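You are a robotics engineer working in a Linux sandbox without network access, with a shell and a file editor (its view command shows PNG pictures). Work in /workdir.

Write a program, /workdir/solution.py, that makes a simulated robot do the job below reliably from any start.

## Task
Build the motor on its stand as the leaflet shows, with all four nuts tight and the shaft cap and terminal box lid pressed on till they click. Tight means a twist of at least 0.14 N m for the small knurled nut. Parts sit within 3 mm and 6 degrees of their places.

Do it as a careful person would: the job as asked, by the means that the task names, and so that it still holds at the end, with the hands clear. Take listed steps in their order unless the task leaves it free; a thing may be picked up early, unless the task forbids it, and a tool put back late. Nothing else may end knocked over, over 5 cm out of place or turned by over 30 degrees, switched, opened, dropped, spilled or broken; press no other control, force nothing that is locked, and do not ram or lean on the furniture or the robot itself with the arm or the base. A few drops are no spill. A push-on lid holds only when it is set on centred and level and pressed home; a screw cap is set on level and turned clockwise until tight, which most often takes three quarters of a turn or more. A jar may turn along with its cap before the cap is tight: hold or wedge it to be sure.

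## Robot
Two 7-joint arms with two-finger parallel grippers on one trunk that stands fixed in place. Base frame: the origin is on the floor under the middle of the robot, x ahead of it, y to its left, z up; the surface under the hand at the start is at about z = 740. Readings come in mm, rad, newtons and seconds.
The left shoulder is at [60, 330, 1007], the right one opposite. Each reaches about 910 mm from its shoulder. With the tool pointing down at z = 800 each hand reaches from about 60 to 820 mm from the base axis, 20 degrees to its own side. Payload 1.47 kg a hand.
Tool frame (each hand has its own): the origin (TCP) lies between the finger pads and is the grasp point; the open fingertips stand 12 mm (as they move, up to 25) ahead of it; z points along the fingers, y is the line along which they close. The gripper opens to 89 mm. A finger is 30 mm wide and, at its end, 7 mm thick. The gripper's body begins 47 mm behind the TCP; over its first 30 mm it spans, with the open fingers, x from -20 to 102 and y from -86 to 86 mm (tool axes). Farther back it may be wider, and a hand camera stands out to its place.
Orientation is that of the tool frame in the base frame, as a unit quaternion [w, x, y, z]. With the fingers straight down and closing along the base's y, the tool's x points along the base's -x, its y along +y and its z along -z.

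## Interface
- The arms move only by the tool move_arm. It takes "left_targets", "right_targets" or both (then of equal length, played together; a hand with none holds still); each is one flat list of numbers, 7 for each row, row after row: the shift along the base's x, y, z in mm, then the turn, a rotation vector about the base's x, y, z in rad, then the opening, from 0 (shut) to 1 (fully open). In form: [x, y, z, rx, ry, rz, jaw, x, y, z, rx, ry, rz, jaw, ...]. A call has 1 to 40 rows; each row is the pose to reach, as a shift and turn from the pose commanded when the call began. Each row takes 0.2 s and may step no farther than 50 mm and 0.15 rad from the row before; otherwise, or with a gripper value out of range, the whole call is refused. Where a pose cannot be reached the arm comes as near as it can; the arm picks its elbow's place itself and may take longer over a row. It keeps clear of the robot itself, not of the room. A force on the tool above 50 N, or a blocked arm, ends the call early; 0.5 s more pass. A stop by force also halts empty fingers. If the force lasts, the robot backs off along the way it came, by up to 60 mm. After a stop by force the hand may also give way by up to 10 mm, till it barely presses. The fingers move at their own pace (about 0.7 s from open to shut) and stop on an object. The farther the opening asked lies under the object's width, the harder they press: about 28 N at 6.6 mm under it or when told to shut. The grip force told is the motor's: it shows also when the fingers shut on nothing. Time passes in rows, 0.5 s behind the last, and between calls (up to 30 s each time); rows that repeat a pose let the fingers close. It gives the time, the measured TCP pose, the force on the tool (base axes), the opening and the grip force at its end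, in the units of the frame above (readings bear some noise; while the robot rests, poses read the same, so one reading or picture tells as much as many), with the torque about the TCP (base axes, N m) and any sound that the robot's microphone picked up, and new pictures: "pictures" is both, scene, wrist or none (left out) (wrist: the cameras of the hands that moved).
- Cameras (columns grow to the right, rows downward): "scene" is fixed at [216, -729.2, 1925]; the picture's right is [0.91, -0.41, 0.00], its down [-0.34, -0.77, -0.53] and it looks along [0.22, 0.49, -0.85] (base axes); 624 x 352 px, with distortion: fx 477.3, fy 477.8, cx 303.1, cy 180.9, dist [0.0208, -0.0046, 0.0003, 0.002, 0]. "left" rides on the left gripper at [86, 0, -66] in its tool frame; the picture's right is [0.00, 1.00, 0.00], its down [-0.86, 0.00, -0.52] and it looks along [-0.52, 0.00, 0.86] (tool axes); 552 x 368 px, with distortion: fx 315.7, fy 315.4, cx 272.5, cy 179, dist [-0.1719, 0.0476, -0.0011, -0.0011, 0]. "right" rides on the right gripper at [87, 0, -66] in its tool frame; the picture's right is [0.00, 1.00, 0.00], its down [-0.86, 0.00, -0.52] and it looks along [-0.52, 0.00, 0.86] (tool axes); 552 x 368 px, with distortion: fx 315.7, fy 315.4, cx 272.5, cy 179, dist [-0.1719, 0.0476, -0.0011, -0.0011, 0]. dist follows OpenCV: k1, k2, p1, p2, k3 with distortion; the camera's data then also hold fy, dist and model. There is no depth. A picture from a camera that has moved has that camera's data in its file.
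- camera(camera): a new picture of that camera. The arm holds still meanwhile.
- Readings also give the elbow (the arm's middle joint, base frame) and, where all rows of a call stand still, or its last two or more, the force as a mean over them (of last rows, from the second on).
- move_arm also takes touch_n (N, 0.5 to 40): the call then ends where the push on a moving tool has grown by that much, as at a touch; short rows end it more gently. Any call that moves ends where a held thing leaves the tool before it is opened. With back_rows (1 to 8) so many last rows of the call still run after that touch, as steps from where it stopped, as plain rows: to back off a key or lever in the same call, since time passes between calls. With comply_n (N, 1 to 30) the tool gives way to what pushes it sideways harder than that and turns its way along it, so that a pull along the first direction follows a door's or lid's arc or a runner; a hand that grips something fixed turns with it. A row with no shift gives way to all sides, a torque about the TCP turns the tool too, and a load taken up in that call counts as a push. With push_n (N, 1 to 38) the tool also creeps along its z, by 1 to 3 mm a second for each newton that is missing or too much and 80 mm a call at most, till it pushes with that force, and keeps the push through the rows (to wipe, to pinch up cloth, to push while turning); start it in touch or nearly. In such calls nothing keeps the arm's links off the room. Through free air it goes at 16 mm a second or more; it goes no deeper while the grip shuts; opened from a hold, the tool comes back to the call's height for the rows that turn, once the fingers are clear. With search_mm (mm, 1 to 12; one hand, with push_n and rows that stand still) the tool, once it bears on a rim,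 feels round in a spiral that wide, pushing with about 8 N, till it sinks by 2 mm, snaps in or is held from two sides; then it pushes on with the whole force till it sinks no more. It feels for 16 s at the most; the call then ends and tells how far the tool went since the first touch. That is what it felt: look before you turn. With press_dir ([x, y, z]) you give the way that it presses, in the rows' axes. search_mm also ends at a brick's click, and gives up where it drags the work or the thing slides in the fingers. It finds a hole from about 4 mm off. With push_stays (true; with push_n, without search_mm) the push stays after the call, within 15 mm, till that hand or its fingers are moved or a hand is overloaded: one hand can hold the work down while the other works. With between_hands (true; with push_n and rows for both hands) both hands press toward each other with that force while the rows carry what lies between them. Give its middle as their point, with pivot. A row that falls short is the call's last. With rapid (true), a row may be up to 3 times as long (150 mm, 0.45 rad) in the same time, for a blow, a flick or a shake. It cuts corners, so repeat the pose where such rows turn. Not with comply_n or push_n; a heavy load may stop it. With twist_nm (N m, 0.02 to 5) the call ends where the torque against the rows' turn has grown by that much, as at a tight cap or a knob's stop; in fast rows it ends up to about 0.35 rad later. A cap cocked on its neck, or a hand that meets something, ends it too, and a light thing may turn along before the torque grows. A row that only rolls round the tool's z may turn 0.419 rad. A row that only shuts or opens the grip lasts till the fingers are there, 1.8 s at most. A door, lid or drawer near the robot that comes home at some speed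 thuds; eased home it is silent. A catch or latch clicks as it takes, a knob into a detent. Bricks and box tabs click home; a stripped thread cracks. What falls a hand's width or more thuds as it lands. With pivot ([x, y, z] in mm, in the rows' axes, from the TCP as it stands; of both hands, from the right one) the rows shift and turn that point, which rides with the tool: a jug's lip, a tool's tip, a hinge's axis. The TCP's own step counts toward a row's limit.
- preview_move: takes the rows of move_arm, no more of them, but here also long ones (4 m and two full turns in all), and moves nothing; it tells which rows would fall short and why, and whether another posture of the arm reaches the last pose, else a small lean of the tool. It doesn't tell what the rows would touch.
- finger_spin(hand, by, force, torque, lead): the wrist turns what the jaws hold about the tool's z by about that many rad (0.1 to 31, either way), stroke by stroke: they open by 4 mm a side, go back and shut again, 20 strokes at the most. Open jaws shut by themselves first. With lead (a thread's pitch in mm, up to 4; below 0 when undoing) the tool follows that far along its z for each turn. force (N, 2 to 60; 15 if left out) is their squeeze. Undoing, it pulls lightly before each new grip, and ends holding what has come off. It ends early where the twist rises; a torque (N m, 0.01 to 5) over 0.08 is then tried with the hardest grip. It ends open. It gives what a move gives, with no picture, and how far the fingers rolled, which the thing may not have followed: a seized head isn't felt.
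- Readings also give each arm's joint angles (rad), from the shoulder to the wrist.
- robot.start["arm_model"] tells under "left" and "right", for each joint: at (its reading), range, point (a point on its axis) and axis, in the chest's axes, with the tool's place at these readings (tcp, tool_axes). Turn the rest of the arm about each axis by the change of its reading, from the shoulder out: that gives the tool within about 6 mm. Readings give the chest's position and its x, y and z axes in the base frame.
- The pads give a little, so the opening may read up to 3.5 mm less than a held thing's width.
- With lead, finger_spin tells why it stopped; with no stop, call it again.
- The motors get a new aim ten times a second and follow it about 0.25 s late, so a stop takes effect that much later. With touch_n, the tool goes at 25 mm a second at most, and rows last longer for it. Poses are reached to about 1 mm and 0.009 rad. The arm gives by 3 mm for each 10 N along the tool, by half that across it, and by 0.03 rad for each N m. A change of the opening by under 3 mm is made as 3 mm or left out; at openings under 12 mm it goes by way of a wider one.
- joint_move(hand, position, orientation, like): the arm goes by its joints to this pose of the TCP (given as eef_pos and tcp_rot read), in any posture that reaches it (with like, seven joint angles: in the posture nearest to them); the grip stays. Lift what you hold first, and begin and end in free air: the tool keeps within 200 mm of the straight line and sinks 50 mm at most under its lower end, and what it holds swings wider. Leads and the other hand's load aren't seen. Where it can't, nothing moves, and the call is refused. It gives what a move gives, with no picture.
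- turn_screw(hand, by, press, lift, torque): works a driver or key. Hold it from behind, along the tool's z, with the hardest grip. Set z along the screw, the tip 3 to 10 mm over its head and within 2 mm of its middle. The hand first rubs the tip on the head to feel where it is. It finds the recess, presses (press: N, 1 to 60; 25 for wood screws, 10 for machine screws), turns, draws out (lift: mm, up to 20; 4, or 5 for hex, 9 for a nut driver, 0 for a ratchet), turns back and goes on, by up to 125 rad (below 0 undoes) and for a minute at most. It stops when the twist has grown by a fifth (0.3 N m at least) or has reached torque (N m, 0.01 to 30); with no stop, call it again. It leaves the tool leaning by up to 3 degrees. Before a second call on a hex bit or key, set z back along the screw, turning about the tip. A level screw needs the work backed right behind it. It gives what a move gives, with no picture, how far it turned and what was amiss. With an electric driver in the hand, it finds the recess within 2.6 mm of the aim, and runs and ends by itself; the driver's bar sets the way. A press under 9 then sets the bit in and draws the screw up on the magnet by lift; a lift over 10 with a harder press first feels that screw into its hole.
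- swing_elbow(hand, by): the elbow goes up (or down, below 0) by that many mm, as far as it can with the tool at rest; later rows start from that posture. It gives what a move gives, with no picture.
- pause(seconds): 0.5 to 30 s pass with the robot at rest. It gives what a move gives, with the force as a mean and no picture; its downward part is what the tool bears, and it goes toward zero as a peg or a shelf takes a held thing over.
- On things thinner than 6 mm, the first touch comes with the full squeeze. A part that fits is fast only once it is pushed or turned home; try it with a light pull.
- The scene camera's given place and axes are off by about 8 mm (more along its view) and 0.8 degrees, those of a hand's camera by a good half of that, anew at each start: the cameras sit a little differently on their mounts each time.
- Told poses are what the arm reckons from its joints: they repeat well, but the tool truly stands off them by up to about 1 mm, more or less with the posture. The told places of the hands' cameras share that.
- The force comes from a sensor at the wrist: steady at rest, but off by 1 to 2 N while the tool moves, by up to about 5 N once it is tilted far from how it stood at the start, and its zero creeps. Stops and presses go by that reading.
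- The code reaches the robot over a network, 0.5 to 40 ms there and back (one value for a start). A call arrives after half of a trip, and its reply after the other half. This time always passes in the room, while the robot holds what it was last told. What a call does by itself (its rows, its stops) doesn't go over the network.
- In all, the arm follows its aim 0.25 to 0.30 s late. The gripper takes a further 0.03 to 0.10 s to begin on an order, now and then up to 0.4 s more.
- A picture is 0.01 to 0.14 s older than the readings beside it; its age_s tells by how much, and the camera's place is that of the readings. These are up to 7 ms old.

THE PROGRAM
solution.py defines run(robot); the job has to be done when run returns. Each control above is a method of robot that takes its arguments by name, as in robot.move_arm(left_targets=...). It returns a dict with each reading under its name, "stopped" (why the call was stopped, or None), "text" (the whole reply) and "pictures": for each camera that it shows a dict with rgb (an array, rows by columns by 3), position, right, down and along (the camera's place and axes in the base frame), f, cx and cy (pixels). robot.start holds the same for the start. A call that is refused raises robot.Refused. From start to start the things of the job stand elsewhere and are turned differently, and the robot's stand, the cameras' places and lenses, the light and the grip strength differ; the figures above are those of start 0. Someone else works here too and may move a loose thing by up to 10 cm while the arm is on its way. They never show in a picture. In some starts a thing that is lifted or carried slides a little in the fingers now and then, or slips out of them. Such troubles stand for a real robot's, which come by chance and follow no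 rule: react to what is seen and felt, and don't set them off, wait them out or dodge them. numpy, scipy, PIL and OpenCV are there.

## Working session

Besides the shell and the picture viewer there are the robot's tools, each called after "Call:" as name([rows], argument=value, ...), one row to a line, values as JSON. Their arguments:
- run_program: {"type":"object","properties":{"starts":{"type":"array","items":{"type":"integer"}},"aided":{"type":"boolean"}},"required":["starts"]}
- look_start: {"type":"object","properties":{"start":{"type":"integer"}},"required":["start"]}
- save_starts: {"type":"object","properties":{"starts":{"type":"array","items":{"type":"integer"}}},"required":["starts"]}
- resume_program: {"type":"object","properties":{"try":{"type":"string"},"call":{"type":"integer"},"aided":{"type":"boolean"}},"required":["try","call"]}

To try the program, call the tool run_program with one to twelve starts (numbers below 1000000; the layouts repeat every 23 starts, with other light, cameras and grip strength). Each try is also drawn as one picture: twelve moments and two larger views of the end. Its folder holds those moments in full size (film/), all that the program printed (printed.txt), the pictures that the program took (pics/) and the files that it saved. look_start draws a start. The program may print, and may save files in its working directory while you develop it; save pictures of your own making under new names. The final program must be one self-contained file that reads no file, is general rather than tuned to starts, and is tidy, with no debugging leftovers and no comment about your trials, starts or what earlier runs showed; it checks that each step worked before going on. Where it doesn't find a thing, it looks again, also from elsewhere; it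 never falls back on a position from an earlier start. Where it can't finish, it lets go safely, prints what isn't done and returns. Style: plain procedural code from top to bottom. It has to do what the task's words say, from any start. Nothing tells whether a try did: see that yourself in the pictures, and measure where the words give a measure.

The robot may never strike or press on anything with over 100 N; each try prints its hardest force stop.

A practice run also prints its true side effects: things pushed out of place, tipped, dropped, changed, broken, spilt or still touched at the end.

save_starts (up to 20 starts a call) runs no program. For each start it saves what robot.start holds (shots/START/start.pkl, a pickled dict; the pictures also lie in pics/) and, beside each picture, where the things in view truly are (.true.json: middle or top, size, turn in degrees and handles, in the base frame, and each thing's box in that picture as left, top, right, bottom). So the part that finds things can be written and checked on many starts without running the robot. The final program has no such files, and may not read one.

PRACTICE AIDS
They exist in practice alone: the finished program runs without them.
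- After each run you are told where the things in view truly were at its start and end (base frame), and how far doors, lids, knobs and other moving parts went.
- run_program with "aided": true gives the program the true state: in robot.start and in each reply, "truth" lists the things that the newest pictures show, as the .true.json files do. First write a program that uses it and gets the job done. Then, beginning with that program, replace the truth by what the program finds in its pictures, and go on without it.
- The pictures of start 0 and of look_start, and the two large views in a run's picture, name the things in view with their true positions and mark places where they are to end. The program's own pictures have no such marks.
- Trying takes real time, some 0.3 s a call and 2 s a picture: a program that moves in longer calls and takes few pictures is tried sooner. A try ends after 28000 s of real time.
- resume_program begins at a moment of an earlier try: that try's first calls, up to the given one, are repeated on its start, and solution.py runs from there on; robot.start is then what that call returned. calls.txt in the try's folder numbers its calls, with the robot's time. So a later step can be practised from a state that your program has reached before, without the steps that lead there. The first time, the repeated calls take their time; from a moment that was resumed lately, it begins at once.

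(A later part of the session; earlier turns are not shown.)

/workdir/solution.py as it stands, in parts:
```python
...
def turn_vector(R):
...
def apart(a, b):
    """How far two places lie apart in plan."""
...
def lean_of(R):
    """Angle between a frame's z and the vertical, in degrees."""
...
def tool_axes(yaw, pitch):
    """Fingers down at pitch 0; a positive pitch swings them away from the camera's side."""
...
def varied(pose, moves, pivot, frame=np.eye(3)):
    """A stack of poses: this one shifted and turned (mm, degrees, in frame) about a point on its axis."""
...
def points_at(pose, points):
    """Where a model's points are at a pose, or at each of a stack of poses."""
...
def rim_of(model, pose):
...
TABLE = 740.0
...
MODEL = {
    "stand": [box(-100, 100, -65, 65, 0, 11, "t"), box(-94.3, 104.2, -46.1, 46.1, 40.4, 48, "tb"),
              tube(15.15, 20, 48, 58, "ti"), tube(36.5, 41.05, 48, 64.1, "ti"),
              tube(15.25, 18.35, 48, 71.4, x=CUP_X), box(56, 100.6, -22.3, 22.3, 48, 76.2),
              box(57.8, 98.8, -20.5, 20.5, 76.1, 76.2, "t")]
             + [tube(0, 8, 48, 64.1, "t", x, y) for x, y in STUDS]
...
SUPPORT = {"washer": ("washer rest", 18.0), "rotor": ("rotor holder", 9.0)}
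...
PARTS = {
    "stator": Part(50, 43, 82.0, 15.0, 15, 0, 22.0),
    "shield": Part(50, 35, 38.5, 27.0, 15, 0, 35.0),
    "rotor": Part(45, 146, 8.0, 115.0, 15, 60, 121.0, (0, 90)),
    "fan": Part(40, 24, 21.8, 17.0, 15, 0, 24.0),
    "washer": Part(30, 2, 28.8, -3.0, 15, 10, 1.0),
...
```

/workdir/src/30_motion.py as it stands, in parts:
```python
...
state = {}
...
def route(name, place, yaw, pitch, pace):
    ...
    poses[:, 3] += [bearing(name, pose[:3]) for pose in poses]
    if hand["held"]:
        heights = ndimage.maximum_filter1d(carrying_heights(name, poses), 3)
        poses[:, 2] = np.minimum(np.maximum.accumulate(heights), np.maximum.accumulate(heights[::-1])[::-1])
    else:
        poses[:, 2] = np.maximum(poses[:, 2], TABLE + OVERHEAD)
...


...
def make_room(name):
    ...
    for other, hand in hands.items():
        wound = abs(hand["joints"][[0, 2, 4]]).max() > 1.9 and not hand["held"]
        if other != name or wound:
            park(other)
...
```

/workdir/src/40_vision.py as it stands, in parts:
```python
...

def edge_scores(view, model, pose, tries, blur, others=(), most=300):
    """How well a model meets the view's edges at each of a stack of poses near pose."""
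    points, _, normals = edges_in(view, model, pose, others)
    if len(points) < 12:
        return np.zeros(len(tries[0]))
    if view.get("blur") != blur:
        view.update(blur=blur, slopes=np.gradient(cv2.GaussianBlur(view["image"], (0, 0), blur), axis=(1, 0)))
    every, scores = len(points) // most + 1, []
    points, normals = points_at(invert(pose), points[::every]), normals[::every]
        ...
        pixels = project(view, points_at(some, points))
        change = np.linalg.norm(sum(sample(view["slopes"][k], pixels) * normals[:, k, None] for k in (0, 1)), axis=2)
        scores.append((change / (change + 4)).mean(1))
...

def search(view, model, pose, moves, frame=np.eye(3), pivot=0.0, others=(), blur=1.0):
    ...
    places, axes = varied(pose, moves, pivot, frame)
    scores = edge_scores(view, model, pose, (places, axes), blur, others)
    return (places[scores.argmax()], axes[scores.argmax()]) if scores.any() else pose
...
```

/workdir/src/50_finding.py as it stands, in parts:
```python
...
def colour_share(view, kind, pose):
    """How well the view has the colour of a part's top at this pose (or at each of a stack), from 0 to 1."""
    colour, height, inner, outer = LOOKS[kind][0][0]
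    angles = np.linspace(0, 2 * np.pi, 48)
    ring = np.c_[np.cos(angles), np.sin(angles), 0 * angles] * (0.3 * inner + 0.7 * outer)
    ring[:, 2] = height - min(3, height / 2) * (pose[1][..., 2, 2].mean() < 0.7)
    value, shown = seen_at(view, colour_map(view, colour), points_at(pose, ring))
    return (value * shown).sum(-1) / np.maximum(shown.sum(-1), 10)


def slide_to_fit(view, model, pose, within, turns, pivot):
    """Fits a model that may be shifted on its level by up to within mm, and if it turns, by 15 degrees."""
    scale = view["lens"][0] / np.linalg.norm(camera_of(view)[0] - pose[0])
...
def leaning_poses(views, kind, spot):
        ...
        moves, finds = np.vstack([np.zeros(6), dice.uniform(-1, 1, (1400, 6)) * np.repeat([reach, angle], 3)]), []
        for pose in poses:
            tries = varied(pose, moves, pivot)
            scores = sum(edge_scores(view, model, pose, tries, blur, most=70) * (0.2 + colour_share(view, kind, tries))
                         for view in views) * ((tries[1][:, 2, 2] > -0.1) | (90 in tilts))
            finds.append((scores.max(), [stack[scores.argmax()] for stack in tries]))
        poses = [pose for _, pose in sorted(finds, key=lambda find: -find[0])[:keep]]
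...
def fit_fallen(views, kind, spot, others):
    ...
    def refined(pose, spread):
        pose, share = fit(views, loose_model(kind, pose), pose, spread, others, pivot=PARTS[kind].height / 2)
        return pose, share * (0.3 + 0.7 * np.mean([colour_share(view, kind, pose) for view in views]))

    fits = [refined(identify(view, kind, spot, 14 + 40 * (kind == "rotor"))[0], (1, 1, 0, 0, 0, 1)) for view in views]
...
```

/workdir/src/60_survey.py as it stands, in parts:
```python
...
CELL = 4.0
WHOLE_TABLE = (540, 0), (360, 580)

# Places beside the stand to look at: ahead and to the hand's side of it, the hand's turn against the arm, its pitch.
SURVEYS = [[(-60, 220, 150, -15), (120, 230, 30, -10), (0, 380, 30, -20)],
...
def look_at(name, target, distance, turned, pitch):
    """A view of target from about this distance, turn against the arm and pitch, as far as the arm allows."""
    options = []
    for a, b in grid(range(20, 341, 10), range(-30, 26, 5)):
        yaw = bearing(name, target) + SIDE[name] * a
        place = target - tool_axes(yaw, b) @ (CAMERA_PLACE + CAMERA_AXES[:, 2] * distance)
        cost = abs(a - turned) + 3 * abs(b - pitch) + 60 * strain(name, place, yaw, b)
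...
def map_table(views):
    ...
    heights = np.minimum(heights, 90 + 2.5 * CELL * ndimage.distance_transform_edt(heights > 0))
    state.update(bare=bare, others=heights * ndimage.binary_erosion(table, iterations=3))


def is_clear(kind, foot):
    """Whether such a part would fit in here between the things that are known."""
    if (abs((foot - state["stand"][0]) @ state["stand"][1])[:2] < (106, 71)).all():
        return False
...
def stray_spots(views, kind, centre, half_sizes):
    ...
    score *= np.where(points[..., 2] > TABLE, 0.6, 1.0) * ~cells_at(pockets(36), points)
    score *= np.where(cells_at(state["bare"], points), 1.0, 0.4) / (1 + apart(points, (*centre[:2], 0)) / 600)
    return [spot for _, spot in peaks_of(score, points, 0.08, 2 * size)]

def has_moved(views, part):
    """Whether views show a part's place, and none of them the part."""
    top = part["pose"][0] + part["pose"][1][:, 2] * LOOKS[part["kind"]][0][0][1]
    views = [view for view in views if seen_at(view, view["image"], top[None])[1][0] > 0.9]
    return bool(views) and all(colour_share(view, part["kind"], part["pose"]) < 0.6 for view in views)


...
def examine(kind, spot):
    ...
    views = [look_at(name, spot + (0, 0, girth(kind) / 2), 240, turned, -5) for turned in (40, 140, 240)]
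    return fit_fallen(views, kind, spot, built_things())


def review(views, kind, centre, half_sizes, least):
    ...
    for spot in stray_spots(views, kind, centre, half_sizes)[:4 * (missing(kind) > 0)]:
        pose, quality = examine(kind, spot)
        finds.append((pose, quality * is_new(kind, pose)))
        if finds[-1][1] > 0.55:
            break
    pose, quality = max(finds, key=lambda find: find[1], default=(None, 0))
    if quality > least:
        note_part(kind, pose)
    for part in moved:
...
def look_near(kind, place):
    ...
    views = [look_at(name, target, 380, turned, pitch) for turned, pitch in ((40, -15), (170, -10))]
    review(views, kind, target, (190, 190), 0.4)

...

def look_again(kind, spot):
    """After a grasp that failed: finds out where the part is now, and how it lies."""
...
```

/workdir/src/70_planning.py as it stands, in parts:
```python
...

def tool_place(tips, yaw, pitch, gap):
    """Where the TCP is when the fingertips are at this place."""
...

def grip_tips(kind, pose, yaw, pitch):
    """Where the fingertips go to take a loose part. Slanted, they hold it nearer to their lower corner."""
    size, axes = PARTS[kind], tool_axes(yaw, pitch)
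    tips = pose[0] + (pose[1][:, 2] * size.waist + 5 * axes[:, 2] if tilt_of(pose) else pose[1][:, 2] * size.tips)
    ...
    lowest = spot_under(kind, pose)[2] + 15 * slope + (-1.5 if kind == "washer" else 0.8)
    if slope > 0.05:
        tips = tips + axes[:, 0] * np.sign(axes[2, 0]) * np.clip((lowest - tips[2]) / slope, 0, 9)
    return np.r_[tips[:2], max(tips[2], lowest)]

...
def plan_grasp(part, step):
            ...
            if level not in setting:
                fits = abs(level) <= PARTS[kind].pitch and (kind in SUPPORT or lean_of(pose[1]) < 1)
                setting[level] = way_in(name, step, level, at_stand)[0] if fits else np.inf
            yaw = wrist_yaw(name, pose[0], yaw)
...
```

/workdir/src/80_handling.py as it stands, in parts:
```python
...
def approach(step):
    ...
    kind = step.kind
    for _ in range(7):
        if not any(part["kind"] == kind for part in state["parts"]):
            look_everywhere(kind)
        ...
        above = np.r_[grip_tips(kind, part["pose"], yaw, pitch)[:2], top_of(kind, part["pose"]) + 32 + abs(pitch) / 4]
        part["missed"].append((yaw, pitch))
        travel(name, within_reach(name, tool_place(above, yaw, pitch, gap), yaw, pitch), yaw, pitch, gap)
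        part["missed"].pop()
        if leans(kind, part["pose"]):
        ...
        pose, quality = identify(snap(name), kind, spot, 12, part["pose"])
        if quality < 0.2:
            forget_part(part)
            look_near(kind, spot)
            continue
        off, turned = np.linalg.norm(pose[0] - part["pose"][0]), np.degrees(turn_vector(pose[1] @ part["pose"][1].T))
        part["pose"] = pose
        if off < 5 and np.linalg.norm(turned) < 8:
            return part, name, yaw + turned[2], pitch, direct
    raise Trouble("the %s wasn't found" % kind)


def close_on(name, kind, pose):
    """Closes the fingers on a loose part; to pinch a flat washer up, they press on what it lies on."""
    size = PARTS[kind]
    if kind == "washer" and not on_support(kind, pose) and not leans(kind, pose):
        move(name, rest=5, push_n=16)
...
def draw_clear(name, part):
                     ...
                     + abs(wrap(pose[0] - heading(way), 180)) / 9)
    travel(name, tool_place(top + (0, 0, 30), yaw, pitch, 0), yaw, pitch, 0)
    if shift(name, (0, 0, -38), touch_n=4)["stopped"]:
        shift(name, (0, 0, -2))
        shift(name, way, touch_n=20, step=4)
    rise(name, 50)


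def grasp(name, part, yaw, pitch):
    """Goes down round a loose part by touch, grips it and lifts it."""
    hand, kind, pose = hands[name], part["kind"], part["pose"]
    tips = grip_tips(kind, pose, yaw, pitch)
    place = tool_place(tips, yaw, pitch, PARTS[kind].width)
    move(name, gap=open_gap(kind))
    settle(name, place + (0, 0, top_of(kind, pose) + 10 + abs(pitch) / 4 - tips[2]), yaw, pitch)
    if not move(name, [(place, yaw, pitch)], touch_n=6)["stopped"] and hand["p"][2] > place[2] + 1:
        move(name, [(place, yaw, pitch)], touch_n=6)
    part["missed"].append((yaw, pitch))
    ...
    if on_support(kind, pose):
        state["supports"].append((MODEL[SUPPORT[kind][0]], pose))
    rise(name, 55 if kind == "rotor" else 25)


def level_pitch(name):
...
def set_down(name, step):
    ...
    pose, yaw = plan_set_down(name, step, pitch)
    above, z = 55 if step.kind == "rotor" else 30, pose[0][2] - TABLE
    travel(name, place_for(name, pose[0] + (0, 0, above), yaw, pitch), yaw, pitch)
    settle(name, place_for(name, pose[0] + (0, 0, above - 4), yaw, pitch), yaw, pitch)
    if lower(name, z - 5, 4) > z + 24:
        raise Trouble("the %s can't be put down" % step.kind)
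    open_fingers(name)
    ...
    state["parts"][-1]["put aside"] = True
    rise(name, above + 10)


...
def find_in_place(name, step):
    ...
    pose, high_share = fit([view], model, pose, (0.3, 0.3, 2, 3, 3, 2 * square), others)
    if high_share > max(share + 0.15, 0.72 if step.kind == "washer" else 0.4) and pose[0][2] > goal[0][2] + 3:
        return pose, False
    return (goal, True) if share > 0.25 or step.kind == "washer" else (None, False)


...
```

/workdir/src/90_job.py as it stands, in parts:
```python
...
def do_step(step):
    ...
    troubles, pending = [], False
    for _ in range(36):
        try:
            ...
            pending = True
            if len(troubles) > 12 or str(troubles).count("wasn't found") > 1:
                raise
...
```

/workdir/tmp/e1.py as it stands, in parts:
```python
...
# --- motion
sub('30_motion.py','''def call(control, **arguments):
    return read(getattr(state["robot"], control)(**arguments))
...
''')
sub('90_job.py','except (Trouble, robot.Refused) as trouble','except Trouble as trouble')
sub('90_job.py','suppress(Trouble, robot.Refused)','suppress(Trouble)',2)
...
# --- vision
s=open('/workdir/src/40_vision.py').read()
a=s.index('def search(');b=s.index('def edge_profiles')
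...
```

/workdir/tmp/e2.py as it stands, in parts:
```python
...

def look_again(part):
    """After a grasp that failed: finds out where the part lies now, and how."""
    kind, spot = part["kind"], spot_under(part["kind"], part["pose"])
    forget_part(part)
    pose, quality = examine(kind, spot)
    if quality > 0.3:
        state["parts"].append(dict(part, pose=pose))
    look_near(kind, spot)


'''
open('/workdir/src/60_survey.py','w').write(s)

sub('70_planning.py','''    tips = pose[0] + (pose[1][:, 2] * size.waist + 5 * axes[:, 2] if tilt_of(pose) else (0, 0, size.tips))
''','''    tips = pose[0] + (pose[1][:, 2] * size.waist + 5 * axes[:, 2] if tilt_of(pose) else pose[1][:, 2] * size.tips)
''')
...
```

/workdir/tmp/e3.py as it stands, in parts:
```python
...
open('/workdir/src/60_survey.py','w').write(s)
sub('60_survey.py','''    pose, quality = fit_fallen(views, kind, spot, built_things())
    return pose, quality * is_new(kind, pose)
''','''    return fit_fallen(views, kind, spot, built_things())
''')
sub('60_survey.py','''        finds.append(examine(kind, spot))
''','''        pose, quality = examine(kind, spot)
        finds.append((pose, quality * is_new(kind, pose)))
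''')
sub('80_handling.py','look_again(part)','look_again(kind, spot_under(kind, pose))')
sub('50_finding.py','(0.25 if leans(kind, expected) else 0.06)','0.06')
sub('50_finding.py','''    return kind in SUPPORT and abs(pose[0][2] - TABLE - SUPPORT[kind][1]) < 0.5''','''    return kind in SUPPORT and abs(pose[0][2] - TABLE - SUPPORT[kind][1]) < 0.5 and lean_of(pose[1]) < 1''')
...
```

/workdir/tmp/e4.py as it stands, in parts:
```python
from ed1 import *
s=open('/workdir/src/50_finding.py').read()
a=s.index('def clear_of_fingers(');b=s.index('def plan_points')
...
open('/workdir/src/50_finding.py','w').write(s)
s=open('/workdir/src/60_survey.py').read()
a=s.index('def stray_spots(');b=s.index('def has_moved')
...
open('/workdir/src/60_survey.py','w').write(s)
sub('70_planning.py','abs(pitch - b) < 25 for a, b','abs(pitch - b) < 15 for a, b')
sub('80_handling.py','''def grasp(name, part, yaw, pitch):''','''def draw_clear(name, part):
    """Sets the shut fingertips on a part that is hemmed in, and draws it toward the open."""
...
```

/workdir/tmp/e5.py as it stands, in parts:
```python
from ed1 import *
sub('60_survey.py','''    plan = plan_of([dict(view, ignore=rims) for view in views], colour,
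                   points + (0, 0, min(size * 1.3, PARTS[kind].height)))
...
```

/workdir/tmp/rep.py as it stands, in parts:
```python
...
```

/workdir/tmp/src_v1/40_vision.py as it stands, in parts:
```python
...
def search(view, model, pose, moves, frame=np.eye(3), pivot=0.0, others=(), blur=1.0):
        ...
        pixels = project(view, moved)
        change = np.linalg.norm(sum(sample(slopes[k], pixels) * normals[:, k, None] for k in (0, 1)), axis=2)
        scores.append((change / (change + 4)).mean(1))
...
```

View /workdir/tmp/o.jpg

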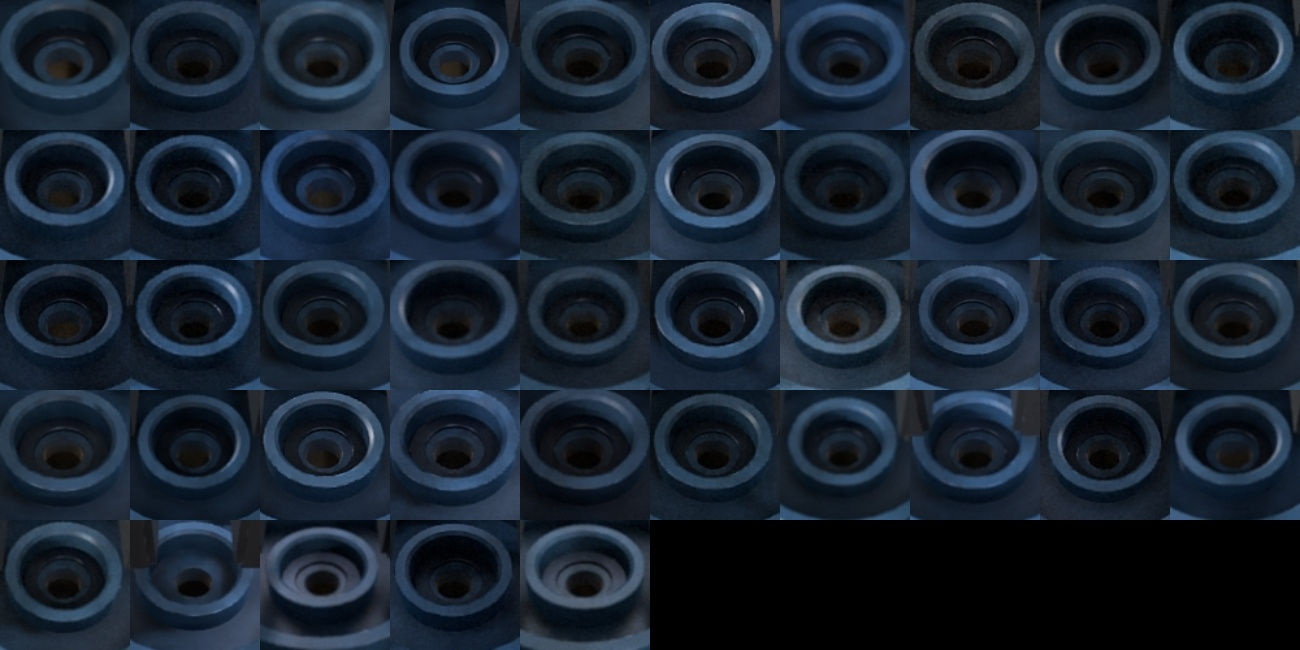

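View /workdir/tmp/o2.jpg

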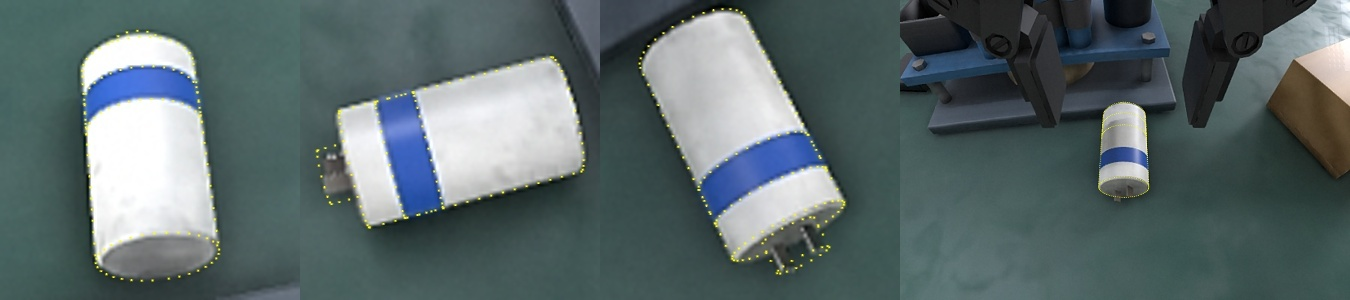

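```bash
cd /workdir; python3 tmp/lg.py 032 315 571 680 | grep -v "look_at\|travel<travel\|follow_stand\|add_parts\|stray" | sed 's/stops so far[^|]*|*//' | cut -c1-170 | head -70
```

```text
571 identify rotor q 0.39 col 0.91 mv [-0.3 -2. -0.6] z 20.3 lean 90.0 yaw -125.2 at [556.2 148.3] TRUE-est [-0.1 1.3] z -1 tilt 90 yaw -35.0
571 ** approach
572 L grasp<bring 1 p [478.8 37.7 838.2] tip 73.2 yaw 234/-60 gap 18.3 0N F [1.7 2.4 0.4] 
573 L settle<grasp 3 p [475.7 36.2 817.7] tip 52.7 yaw 235/-60 gap 18.3 0N F [2.3 2.5 0.4] 
574 L settle<grasp 2 p [476. 34.4 818.] tip 53.0 yaw 235/-60 gap 18.3 0N F [2.2 2.6 0.7] 
575 L settle<grasp 2 p [475.1 36. 818.2] tip 53.2 yaw 235/-60 gap 18.3 0N F [2.1 2. 0.5] 
576 L grasp<bring 2 p [475. 34.9 797.6] tip 32.6 yaw 235/-60 gap 18.3 0N F [1.7 1.4 0.9]  @2 TOUCH
577 L grasp<bring 2 p [475.1 35. 797.9] tip 32.9 yaw 235/-60 gap 18.1 0N F [0. 1.4 1.2] 
578 L rise<grasp 5 p [474.9 36.3 847.3] tip 82.3 yaw 235/-60 gap 18.3 0N F [2.2 2.5 0.2] 
583 L unwind<make_room joint_move p [399.9 419.5 1060.3] tip 308.2 yaw 50/0 gap 88.8 0N F [2. 1.6 -0.6] 
585 ** look_near
591 EXAMINE rotor spot [514.1 88.7 740.] q 0.33 9s top -125 mid [514.5 88.9 760.3] mv [-49.8 49.5 -29.6] z 20.3 lean 90.0 yaw -125.3 at [556.6 148.5] TRUE-est [-0.5 1.1] 
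591 !! grasp TROUBLE the fingers didn't get hold of the rotor
592 L open_fingers<free_hands 2 p [523.9 94.8 894.3] tip 142.2 yaw 212/-10 gap 88.8 0N F [1.9 1.8 -0.4] 
593 L rise<free_hands 5 p [523.4 94.9 944.2] tip 192.1 yaw 212/-10 gap 88.8 0N F [2. 1.6 -0.7] 
593 ** free_hands
593 ** plan_grasp rotor [556.6 148.5 760.3] -> left 55 30 True
596 identify rotor q 0.51 col 0.94 mv [-2.4 1. 1.4] z 20.3 lean 90.0 yaw -125.3 at [557.4 151.3] TRUE-est [-1.3 -1.7] z -1 tilt 90 yaw -35.0
596 ** approach
597 L grasp<bring 1 p [481.9 43. 838.1] tip 73.1 yaw 55/30 gap 18.1 0N F [1.7 2.5 -0.2] 
598 L settle<grasp 2 p [481. 43.7 819.4] tip 54.4 yaw 55/30 gap 18.1 0N F [2.1 2.4 -0.2] 
599 L settle<grasp 2 p [481.3 45.2 819.5] tip 54.5 yaw 55/30 gap 18.1 0N F [1.9 2. -0.2] 
600 L settle<grasp 2 p [480.9 43.8 819.3] tip 54.3 yaw 55/30 gap 18.1 0N F [2. 1.9 -0.2] 
601 L settle<grasp 2 p [481.1 45.3 819.4] tip 54.4 yaw 55/30 gap 18.1 0N F [2. 2. -0.1] 
602 L grasp<bring 2 p [481.2 45. 804.5] tip 39.5 yaw 55/30 gap 18.1 0N F [1.7 2.2 0.5]  @2 TOUCH
603 L grasp<bring 2 p [481.3 44.9 804.5] tip 39.5 yaw 55/30 gap 18.1 0N F [1.7 2.5 0.2] 
604 L rise<grasp 5 p [481. 44.2 854.1] tip 89.1 yaw 55/30 gap 18.1 0N F [2.1 2. 0.] 
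607 L draw_clear<grasp 1 p [528.3 108.4 807.4] tip 43.1 yaw 315/0 gap 0.0 23N F [2.2 1.2 0.3]  @1 TOUCH
608 L draw_clear<grasp 1 p [528.4 108.2 807.4] tip 43.1 yaw 315/0 gap 0.0 22N F [2.8 2.1 2.9] 
609 L draw_clear<grasp 8 p [506.1 127.3 807.6] tip 43.3 yaw 315/0 gap 0.0 22N F [0.9 0.2 2.7] 
610 L rise<draw_clear 5 p [505.9 129.4 854.8] tip 90.5 yaw 315/0 gap 0.0 22N F [2.2 1.5 -0.6] 
610 ** draw_clear
615 ** look_near
621 EXAMINE rotor spot [515.3 91.7 740.] q 0.29 9s top -127 mid [500.4 99.6 760.3] mv [-38.3 58.3 -27.6] z 20.3 lean 90.0 yaw -127.1 at [544.3 157.9] TRUE-est [-0.4 -0.6]
621 !! grasp TROUBLE the fingers didn't get hold of the rotor
622 L open_fingers<free_hands 2 p [524.8 98.5 894.7] tip 142.6 yaw 212/-10 gap 88.8 0N F [1.9 1.4 -0.6] 
623 L rise<free_hands 5 p [525. 98.5 943.9] tip 191.8 yaw 212/-10 gap 88.8 0N F [1.8 1.6 -0.9] 
623 ** free_hands
623 ** plan_grasp rotor [544.3 157.9 760.3] -> left 233 -60 True
625 identify rotor q 0.36 col 0.82 mv [-0.3 -0.6 -0.6] z 20.3 lean 90.0 yaw -126.1 at [543.5 157.7] TRUE-est [-0.4 0.3] z -9 tilt 90 yaw -36.0
625 ** approach
626 L grasp<bring 1 p [462.2 50.3 838.3] tip 73.3 yaw 233/-60 gap 18.1 0N F [2.2 2.5 0.2] 
627 L settle<grasp 3 p [460.9 46.8 816.8] tip 51.8 yaw 234/-60 gap 18.1 0N F [2.5 2.4 0.3] 
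628 L settle<grasp 2 p [461.4 46. 817.9] tip 52.9 yaw 234/-60 gap 18.1 0N F [2.3 2.3 0.5] 
629 L grasp<bring 2 p [460.3 45.3 770.4] tip 5.4 yaw 234/-60 gap 18.1 0N F [2.3 2.3 0.4] 
630 L close_on<grasp 2 p [460.2 45.4 770.5] tip 5.7 yaw 234/-60 gap 7.6 28N F [2.2 2.4 0.7] 
631 L rise<grasp 5 p [460.1 45.9 825.1] tip 60.3 yaw 234/-60 gap 7.6 28N F [2.5 2.5 -1.5] 
631 ** grasp
633 fit measure_hold<line_up rotor q 0.17 n 284 mv [0. 0.3 0.] z 105.9 lean 0.2 yaw -120.4 at [606.5 40.5] TRUE-est [-4.4 -6.3] z 100 tilt 11 yaw -75.0
633 fit measure_hold<line_up rotor q 0.51 n 293 mv [0.1 0.2 0.1] z 106.3 lean 11.8 yaw -120.4 at [594. 19.4] TRUE-est [0.5 1.6] z 100 tilt 11 yaw -75.0
633 ** measure_hold held [38.7 0.2 137.6] level 17.9
635 fit measure_hold<line_up rotor q 0.44 n 293 mv [0.1 -0. 0.] z 106.6 lean 0.1 yaw -120.3 at [607.3 41.8] TRUE-est [-0.2 1.4] z 106 tilt 2 yaw -76.0
635 fit measure_hold<line_up rotor q 0.51 n 293 mv [-0.3 -0. 0.2] z 106.6 lean 1.0 yaw -120.3 at [608.1 43.2] TRUE-est [-0.5 0.9] z 106 tilt 2 yaw -76.0
635 ** measure_hold held [38.8 0.1 137.6] level 17.9
636 L settle<line_up 2 p [608.5 46.6 981.2] tip 216.4 yaw 239/18 gap 7.6 28N F [1.8 0.9 -4.4] 
637 L lower<feel_in 23 p [608.7 45.9 939.3] tip 174.5 yaw 239/18 gap 7.6 28N F [2.6 0.7 -3.3]  @13 TOUCH
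637 ** lower rotor foot 56.2
638 L rise<set_in 5 p [608.4 46.5 986.4] tip 221.6 yaw 239/18 gap 7.6 28N F [2.3 0.7 -4.4] 
640 fit measure_hold<line_up rotor q 0.48 n 293 mv [0.1 -0. 0.] z 106.3 lean 0.1 yaw -120.3 at [606.7 41.8] TRUE-est [0.4 2.4] z 106 tilt 2 yaw -76.0
640 fit measure_hold<line_up rotor q 0.53 n 291 mv [-0.2 -0. 0.5] z 106.4 lean 1.0 yaw -120.3 at [607.5 43.2] TRUE-est [0.1 1.8] z 106 tilt 2 yaw -76.0
640 ** measure_hold held [38.9 0.1 137.6] level 17.9
641 L settle<line_up 2 p [608.3 46.1 982.3] tip 217.5 yaw 240/18 gap 7.6 28N F [2.3 0.8 -4.1] 
642 L lower<feel_in 23 p [608.3 45.8 939.4] tip 174.6 yaw 240/18 gap 7.6 28N F [2. 0.5 -3.5]  @14 TOUCH
642 ** lower rotor foot 56.6
643 L rise<set_in 5 p [607.9 46.5 985.] tip 220.2 yaw 240/18 gap 7.6 28N F [2.1 0.5 -4.] 
645 fit measure_hold<line_up rotor q 0.52 n 292 mv [0.1 -0.1 0.] z 106.2 lean 0.1 yaw -120.3 at [606.2 42.2] TRUE-est [-0.1 1.9] z 106 tilt 2 yaw -76.0
645 fit measure_hold<line_up rotor q 0.54 n 292 mv [-0.3 -0.2 0.5] z 106.4 lean 0.9 yaw -120.3 at [607. 43.6] TRUE-est [-0.4 1.4] z 106 tilt 2 yaw -76.0
645 ** measure_hold held [39. -0. 137.7] level 17.9
646 L settle<line_up 2 p [609.1 46.5 981.8] tip 217.0 yaw 240/18 gap 7.6 28N F [2.1 0.8 -4.] 
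647 L lower<feel_in 23 p [609.3 45.8 939.5] tip 174.7 yaw 240/18 gap 7.6 28N F [2.6 0.8 -3.4]  @14 TOUCH
```

```bash
cd /workdir/tmp; python3 - <<'E'
from rep import *
import re,os
NAMES={'preload washer':'washer','ball bearing':'bearing','cage rotor':'rotor','brass spacer':'spacer','shaft seal':'seal','cooling fan':'fan','run capacitor':'capacitor','small knurled nut':'nut','terminal box lid':'lid','shaft cap':'cap'}
for lg in sorted(glob.glob('/workdir/runs/0[23]*_start*/log.txt')):
    L=open(lg).read().split('\n');seen=set()
    for i,l in enumerate(L):
        m=re.match(r'\[(\d+) .*EXAMINE (\w+) .* q ([\d.]+) .*mid \[(.*?)\].*TRUE-est \[(.*?)\] z (\S+) tilt (\d+)',l)
        if not m: continue
        f=os.path.dirname(lg)+f'/dbg/{int(m.group(1)):04d}.pkl'
        if not os.path.exists(f): continue
        d=pickle.load(open(f,'rb'));st=d['state']['stand']
        p=np.array(m.group(4).split(),float);p[:2]+=np.array(m.group(5).split(),float)
        q=(p-st[0])@st[1];key=(m.group(2),d['state']['done'])
        if abs(q[0])<125 and abs(q[1])<90 and key not in seen:
            seen.add(key);print(lg.split('/')[3],m.group(1),key,q[:2].round(),'z',m.group(6),'tilt',m.group(7),'FAILED' if any('FAILED STEP '+m.group(2) in x for x in L) else '')
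E
```

```text
031_start301 85 ('bearing', 1) [33. 81.] z 0 tilt 0 
031_start302 322 ('bearing', 1) [-5. 22.] z 44 tilt 42 
032_start312 279 ('rotor', 3) [-48.  86.] z 0 tilt 0 
032_start312 741 ('cap', 13) [24. 55.] z 12 tilt 0 FAILED
032_start314 216 ('bearing', 1) [ 11. -52.] z 12 tilt 0 
032_start315 56 ('washer', 0) [ 5. 89.] z 0 tilt 0 FAILED
032_start315 380 ('rotor', 3) [-56.  88.] z -1 tilt 90 FAILED
032_start316 61 ('washer', 0) [ -5. -72.] z -2 tilt 34 FAILED
032_start318 173 ('rotor', 3) [ 35. -85.] z -2 tilt 90 FAILED
```

```bash
cd /workdir/tmp; python3 - <<'E'
from ed1 import *
# memory: slopes are no longer kept in the views
sub('40_vision.py','''def edge_scores(view, model, pose, tries, blur, others=(), most=300):
    """How well a model meets the view's edges at each of a stack of poses near pose."""
''','''def slopes_of(view, blur):
    return np.gradient(cv2.GaussianBlur(view["image"], (0, 0), blur), axis=(1, 0))


def edge_scores(view, slopes, model, pose, tries, others=(), most=300):
    """How well a model meets the view's edges at each of a stack of poses near pose."""
''')
sub('40_vision.py','''    if view.get("blur") != blur:
        view.update(blur=blur, slopes=np.gradient(cv2.GaussianBlur(view["image"], (0, 0), blur), axis=(1, 0)))
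''','')
sub('40_vision.py','sample(view["slopes"][k], pixels)','sample(slopes[k], pixels)')
sub('40_vision.py','edge_scores(view, model, pose, (places, axes), blur, others)','edge_scores(view, slopes_of(view, blur), model, pose, (places, axes), others)')
sub('50_finding.py','''        for pose in poses:
            tries = varied(pose, moves, pivot)
            scores = sum(edge_scores(view, model, pose, tries, blur, most=70) * (0.2 + colour_share(view, kind, tries))
                         for view in views) * ((tries[1][:, 2, 2] > -0.1) | (90 in tilts))
''','''        blurred = [(view, slopes_of(view, blur)) for view in views]
        for pose in poses:
            tries = varied(pose, moves, pivot)
            scores = sum(edge_scores(view, slopes, model, pose, tries, (), 70) * (0.2 + colour_share(view, kind, tries))
                         for view, slopes in blurred) * ((tries[1][:, 2, 2] > -0.1) | (90 in tilts))
''')
sub('50_finding.py','''    colour, height, inner, outer = LOOKS[kind][0][0]
    angles = np.linspace(0, 2 * np.pi, 48)
    ring = np.c_[np.cos(angles), np.sin(angles), 0 * angles] * (0.3 * inner + 0.7 * outer)
    ring[:, 2] = height - min(3, height / 2) * (pose[1][..., 2, 2].mean() < 0.7)
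    value, shown = seen_at(view, colour_map(view, colour), points_at(pose, ring))
    return''','''    colour, height, inner, outer = LOOKS[kind][0][0]
    angles, fallen = np.linspace(0, 2 * np.pi, 48), pose[1][..., 2, 2].mean() < 0.7
    if fallen:
        colour, height = LOOKS[kind][0][1][:2] if kind == "capacitor" else (colour, height - min(3, height / 2))
    ring = np.c_[np.cos(angles), np.sin(angles), 0 * angles] * (0.3 * inner + 0.7 * outer) + (0, 0, height)
    ring = points_at(pose, ring)
    value, shown = seen_at(view, colour_map(view, colour), ring)
    if fallen:
        shown = shown * (ring[..., 2] > ring[..., 2].mean(-1, keepdims=True) - 0.5)
    return''')
sub('50_finding.py','''        pose, share = fit(views, loose_model(kind, pose), pose, spread, others, pivot=PARTS[kind].height / 2)
        return pose, share * (0.3 + 0.7 * np.mean([colour_share(view, kind, pose) for view in views]))
''','''        model = loose_model(kind, pose)
        pose, share = fit(views, model, pose, spread, others, pivot=PARTS[kind].height / 2)
        shown, whole = (sum(len(edges_in(view, model, pose, cover)[0]) for view in views) for cover in (others, ()))
        share *= min(1, 2 * shown / (whole + 1))
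        return pose, share * (0.3 + 0.7 * np.mean([colour_share(view, kind, pose) for view in views]))
''')
sub('60_survey.py','''    state.update(bare=bare, others=heights * ndimage.binary_erosion(table, iterations=3))
''','''    state.update(bare=bare, others=heights * ndimage.binary_erosion(table, iterations=3),
                 likely=0.35 + 0.25 * table + 0.4 * ndimage.binary_dilation(bare, iterations=3))
''')
sub('60_survey.py','''    """Whether such a part would fit in here between the things that are known."""
    if (abs''','''    """Whether such a part would fit in here, on the table and between the things that are known."""
    if "likely" in state and cells_at(state["likely"], foot) < 0.5:
        return False
    if (abs''')
sub('60_survey.py','''    score *= np.where(cells_at(state["bare"], points), 1.0, 0.4) / (1 + apart(points, (*centre[:2], 0)) / 600)
''','''    score *= cells_at(state["likely"], points) ** 2 / (1 + apart(points, (*centre[:2], 0)) / 600)
''')
sub('60_survey.py','''    """Whether views show a part's place, and none of them the part."""
    top = part["pose"][0] + part["pose"][1][:, 2] * LOOKS[part["kind"]][0][0][1]
    views = [view for view in views if seen_at(view, view["image"], top[None])[1][0] > 0.9]
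    return bool(views) and all(colour_share(view, part["kind"], part["pose"]) < 0.6 for view in views)
''','''    """Whether the views show the bare table right through most of a part."""
    rim = rim_of(MODEL[part["kind"]], part["pose"])
    return seen_free(views, 0.7 * rim + 0.3 * rim.mean(0)).mean() > 0.6
''')
sub('60_survey.py','''    return fit_fallen(views, kind, spot, built_things())
''','''    pose, quality = fit_fallen(views, kind, spot, built_things())
    return pose, quality * is_new(kind, pose) * cells_at(state["likely"], middle_of(kind, pose))
''')
sub('60_survey.py','''        pose, quality = examine(kind, spot)
        finds.append((pose, quality * is_new(kind, pose)))
        if finds[-1][1] > 0.55:
            break
    pose, quality = max(finds, key=lambda find: find[1], default=(None, 0))
    if quality > least:
''','''        finds.append(examine(kind, spot))
        if finds[-1][1] > 1.4 * FAIR_FIT[kind]:
            break
    pose, quality = max(finds, key=lambda find: find[1], default=(None, 0))
    if quality > least:
''')
sub('60_survey.py','review(views, kind, target, (190, 190), 0.4)','review(views, kind, target, (190, 190), FAIR_FIT[kind])')
sub('60_survey.py','''WHOLE_TABLE = (540, 0), (360, 580)
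''','''WHOLE_TABLE = (540, 0), (360, 580)
FAIR_FIT = {kind: 0.28 if kind in ("rotor", "stator") else 0.4 for kind in PARTS}
''')
s=open('/workdir/src/60_survey.py').read()
s=s[:s.index('def look_again')]+'''def look_again(part):
    """Finds out anew where a part is, and how it lies."""
    kind, spot = part["kind"], spot_under(part["kind"], part["pose"])
    forget_part(part)
    pose, quality = examine(kind, spot)
    if quality > FAIR_FIT[kind]:
        note_part(kind, pose)
    else:
        look_near(kind, spot)
    for found in state["parts"]:
        if found["kind"] == kind and apart(middle_of(kind, found["pose"]), spot) < 12:
            found["missed"] = part["missed"]


'''
open('/workdir/src/60_survey.py','w').write(s)

# planning
sub('70_planning.py','''def tool_place(tips''','''def raised_clear(place, yaw, pitch, gap, but=None):
    """The place for the TCP, raised as far as it takes for the hand to be surely clear of all but one part."""
    points = hand_points(round(gap)) @ tool_axes(yaw, pitch).T + place
    depth = cells_at(obstacles(loose_things(but) + built_things())[0], points) + TABLE - points[:, 2]
    return place + (0, 0, max(depth.max(), 0))


def tool_place(tips''')
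sub('70_planning.py','''def grip_tips(kind, pose, yaw, pitch):
    """Where the fingertips go to take a loose part. Slanted, they hold it nearer to their lower corner."""
''','''def way_out(kind, pose):
    """The shortest way into the open for a part that lies on or against the stand's foot."""
    place, axes = state["stand"]
    at = (middle_of(kind, pose) - place) @ axes
    depth = (118, 83) - abs(at[:2])
    side = depth.argmin()
    return axes[:, side] * np.sign(at[side]) * max(depth[side], 0) * (at[2] < 32)


def grip_tips(kind, pose, yaw, pitch):
    """Where the fingertips go to take a loose part. They hold it off their middle where they
    slant, nearer to their lower corner, and where the stand is in their way."""
''')
sub('70_planning.py','''    if slope > 0.05:
        tips = tips + axes[:, 0] * np.sign(axes[2, 0]) * np.clip((lowest - tips[2]) / slope, 0, 9)
    return''','''    aside = np.sign(axes[2, 0]) * np.clip((lowest - tips[2]) / slope, 0, 9) if slope > 0.05 else 0
    tips = tips + axes[:, 0] * np.clip(aside + 1.5 * way_out(kind, pose) @ axes[:, 0], -10, 10)
    return''')
sub('70_planning.py','''                fits = abs(level) <= PARTS[kind].pitch and (kind in SUPPORT or lean_of(pose[1]) < 1)
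''','''                fits = abs(level) <= PARTS[kind].pitch and (kind in SUPPORT or plain)
''')
sub('70_planning.py','''    options = []
    for name in hands:
        setting = {}
''','''    options, plain = [], lean_of(pose[1]) < 1 and not way_out(kind, pose).any()
    for name in hands:
        setting = {}
''')

# handling
sub('80_handling.py','''    for _ in range(7):
        if not any''','''    for attempt in range(8):
        if not any''')
sub('80_handling.py','''        part["missed"].append((yaw, pitch))
        travel(name, within_reach(name, tool_place(above, yaw, pitch, gap), yaw, pitch), yaw, pitch, gap)
''','''        above = raised_clear(tool_place(above, yaw, pitch, gap), yaw, pitch, gap)
        part["missed"].append((yaw, pitch))
        travel(name, within_reach(name, above, yaw, pitch), yaw, pitch, gap)
''')
sub('80_handling.py','''        if quality < 0.2:
            forget_part(part)
            look_near(kind, spot)
            continue
        off, turned = np.linalg.norm(pose[0] - part["pose"][0]), np.degrees(turn_vector(pose[1] @ part["pose"][1].T))
        part["pose"] = pose
        if off < 5 and np.linalg.norm(turned) < 8:
            return part, name, yaw + turned[2], pitch, direct
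''','''        off, turned = np.linalg.norm(pose[0] - part["pose"][0]), np.degrees(turn_vector(pose[1] @ part["pose"][1].T))
        if quality > 0.2:
            part["pose"] = pose
            if off < 5 and np.linalg.norm(turned) < 8:
                return part, name, yaw + turned[2], pitch, direct
        if attempt % 3 == 2:
            look_again(part)
        elif quality <= 0.2:
            forget_part(part)
            look_near(kind, spot)
''')
sub('80_handling.py','''    travel(name, tool_place(top + (0, 0, 30), yaw, pitch, 0), yaw, pitch, 0)
    if shift(name, (0, 0, -38), touch_n=4)["stopped"]:
''','''    place = tool_place(top, yaw, pitch, 0)
    travel(name, raised_clear(place + (0, 0, 20), yaw, pitch, 0), yaw, pitch, 0)
    if move(name, [(place - (0, 0, 8), yaw, pitch)], touch_n=4)["stopped"] and hands[name]["p"][2] < place[2] + 5:
''')
sub('80_handling.py','''    place = tool_place(tips, yaw, pitch, PARTS[kind].width)
    move(name, gap=open_gap(kind))
    settle(name, place + (0, 0, top_of(kind, pose) + 10 + abs(pitch) / 4 - tips[2]), yaw, pitch)
''','''    place = tool_place(tips, yaw, pitch, PARTS[kind].width)
    above = place + (0, 0, top_of(kind, pose) + 10 + abs(pitch) / 4 - tips[2])
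    move(name, gap=open_gap(kind))
    settle(name, raised_clear(above, yaw, pitch, open_gap(kind), part), yaw, pitch)
''')
sub('80_handling.py','''        rise(name, 50)
        if blocked and len(part["missed"]) > 1 and not on_support(kind, pose):
            draw_clear(name, part)
        look_again(kind, spot_under(kind, pose))
''','''        rise(name, 50)
        if blocked and len(part["missed"]) > 2 and not on_support(kind, pose):
            draw_clear(name, part)
        look_again(part)
''')
sub('80_handling.py','''        state["supports"].append((MODEL[SUPPORT[kind][0]], pose))
''','''        state["supports"].append((MODEL[SUPPORT[kind][0]], pose))
    elif way_out(kind, pose).any():
        check_hold(name, shift(name, way_out(kind, pose) + (0, 0, 3), touch_n=10, step=4))
''')
sub('80_handling.py','''    travel(name, place_for(name, pose[0] + (0, 0, above), yaw, pitch), yaw, pitch)
    settle(name, place_for(name, pose[0] + (0, 0, above - 4), yaw, pitch), yaw, pitch)
    if lower(name, z - 5, 4) > z + 24:
''','''    place = raised_clear(place_for(name, pose[0] + (0, 0, above), yaw, pitch), yaw, pitch, hands[name]["gap"])
    travel(name, place + (0, 0, 4), yaw, pitch)
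    settle(name, place, yaw, pitch)
    if not feel_in(name, step._replace(seat=z - 5, caught=z + 24, push=4), 4.0):
        rise(name, above)
''')
sub('80_handling.py','above, z = 55 if step.kind == "rotor" else 30,','above, z = 51 if step.kind == "rotor" else 26,')
sub('80_handling.py','    rise(name, above + 10)\n','    rise(name, above + 14)\n')
sub('80_handling.py','0.72 if step.kind == "washer" else 0.4)','0.72 if step.kind == "washer" else 0.55)')
sub('80_handling.py','''    return (goal, True) if share > 0.25 or step.kind == "washer" else (None, False)
''','''    least = 0.25 if step.kind != "washer" else 0.1 if state["released"][1][2] > TABLE + step.caught else -1
    return (goal, True) if share > least else (None, False)
''')
sub('30_motion.py','''        wound = abs(hand["joints"][[0, 2, 4]]).max() > 1.9 and not hand["held"]
''','''        wound = abs(hand["joints"][[0, 2, 4]]).max() > (2.5 if hand["held"] else 1.9)
        if wound and hand["held"]:
            rise(other, PARKED[other][2] - hand["p"][2])
''')
sub('90_job.py','''        if hand["held"]:
            set_down(name, step)
''','''        if hand["held"]:
            make_room(name)
            set_down(name, step)
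''')
sub('90_job.py','range(36)','range(90)')
sub('90_job.py','len(troubles) > 12','len(troubles) > 30')
E
cd ../src; ../tmp/mk.sh [0-9]*.py; python3 ../tmp/undef.py ../solution.py; awk 'length>120{print FILENAME": "FNR}' *.py | grep -v dev; cat ../tmp/t12.py | head -40; cat ../tmp/t17.py | head -60
```

```text
unused local along in resample 52
unused local count in resample 52
unused local spot in identify 892
unused local spot in leaning_poses 904
unused local blur in leaning_poses 904
unused local refined in fit_fallen 924
unused local but in loose_things 1015
unused local radius in pockets 1040
unused local part in forget_part 1077
unused local name in look_around 1102
unused local rims in stray_spots 1122
unused local name in examine 1162
unused local name in look_near 1190
unused local heights in obstacles 1233
unused local level in set_down 1557
unused globals {'run'}
from t10 import *
import time,sys
rows=[]
for run,kind,calls,spot in CASES:
    V=[restore(f) for f in (f'/workdir/runs/{run}/dbg/{c:04d}.pkl' for c in calls) if os.path.exists(f)]
    views=[v for v,d in V];t=time.time();spot=np.array(spot,float)
    p,q=fit_fallen(views,kind,spot,built_things())
    T=[(t_['centre'],t_['tilt']) for t_ in V[0][1]['truth'] if kind in t_['name'] and 'rest' not in t_['name']]
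    print(kind,len(views),f'{time.time()-t:.0f}s',T,f'q {q:.2f}',middle_of(kind,p),f'lean {lean_of(p[1]):.0f} top {heading(p[1][:,2]):.0f}',[round(identify(v,kind,spot,14)[1],2) for v in views],[round(locate(v,kind,p,12)[1],2) for v in views])
    ims=[]
    for v in views:
        u=project(v,middle_of(kind,p)[None])[0].astype(int)
        im=cv2.resize(cv2.copyMakeBorder(v['rgb'][:,:,::-1],200,200,200,200,0)[u[1]+100:u[1]+300,u[0]+100:u[0]+300],(300,300))
        for q in edges_in(v,loose_model(kind,p),p,built_things())[1]: cv2.circle(im,tuple(int(x) for x in (q-u+100.5)*1.5*16),8,(0,255,255),-1,cv2.LINE_AA,4)
        ims.append(im[::-1,::-1])
    rows.append(np.vstack((ims+[0*ims[0]]*3)[:3]))
cv2.imwrite('/workdir/tmp/o.jpg',np.hstack(rows))
from rep import *
import os,re
for d in sorted(glob.glob('/workdir/runs/0[23]*_start*')):
    if not os.path.exists(d+'/log.txt'): continue
    seen=set()
    for l in open(d+'/log.txt'):
        m=re.search(r'stray_spots (\w+)',l)
        if not m or m.group(1) in seen: continue
        kind=m.group(1);seen.add(kind)
        c=int(l[1:].split()[0]);fs=[f for f in (f'{d}/dbg/{k:04d}.pkl' for k in range(c-6,c+1)) if os.path.exists(f)][-2:]
        try:
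            ck=pickle.load(open(sorted(glob.glob(d+'/ck_*'))[0],'rb'))['state']
            for k in('cells','bare','others'): state[k]=ck[k]
            V=[restore(f) for f in fs]
            T=[t for v,dd in V for t in dd['truth'] if kind in t['name'] and 'rest' not in t['name']]
            T=[t for t in T if all(apart(t['centre'],middle_of(p['kind'],p['pose']))>8 for p in state['parts']) and all(np.linalg.norm(t['centre']-middle_of(s.kind,placed_at(s)))>8 for s in STEPS[:state['done']])]
            if not T: continue
            t=np.array(T[0]['centre'],float)
            S=stray_spots([v for v,_ in V],kind,t+(30,40,0),(190,190))
            rank=[i for i,p in enumerate(S) if apart(p,t)<14+30*(kind in('rotor','stator','shield'))]
            print(d[14:],c,kind,t[2]-740,T[0]['tilt'],'rank',rank[:1],'of',len(S))
        except Exception as e: pass
```

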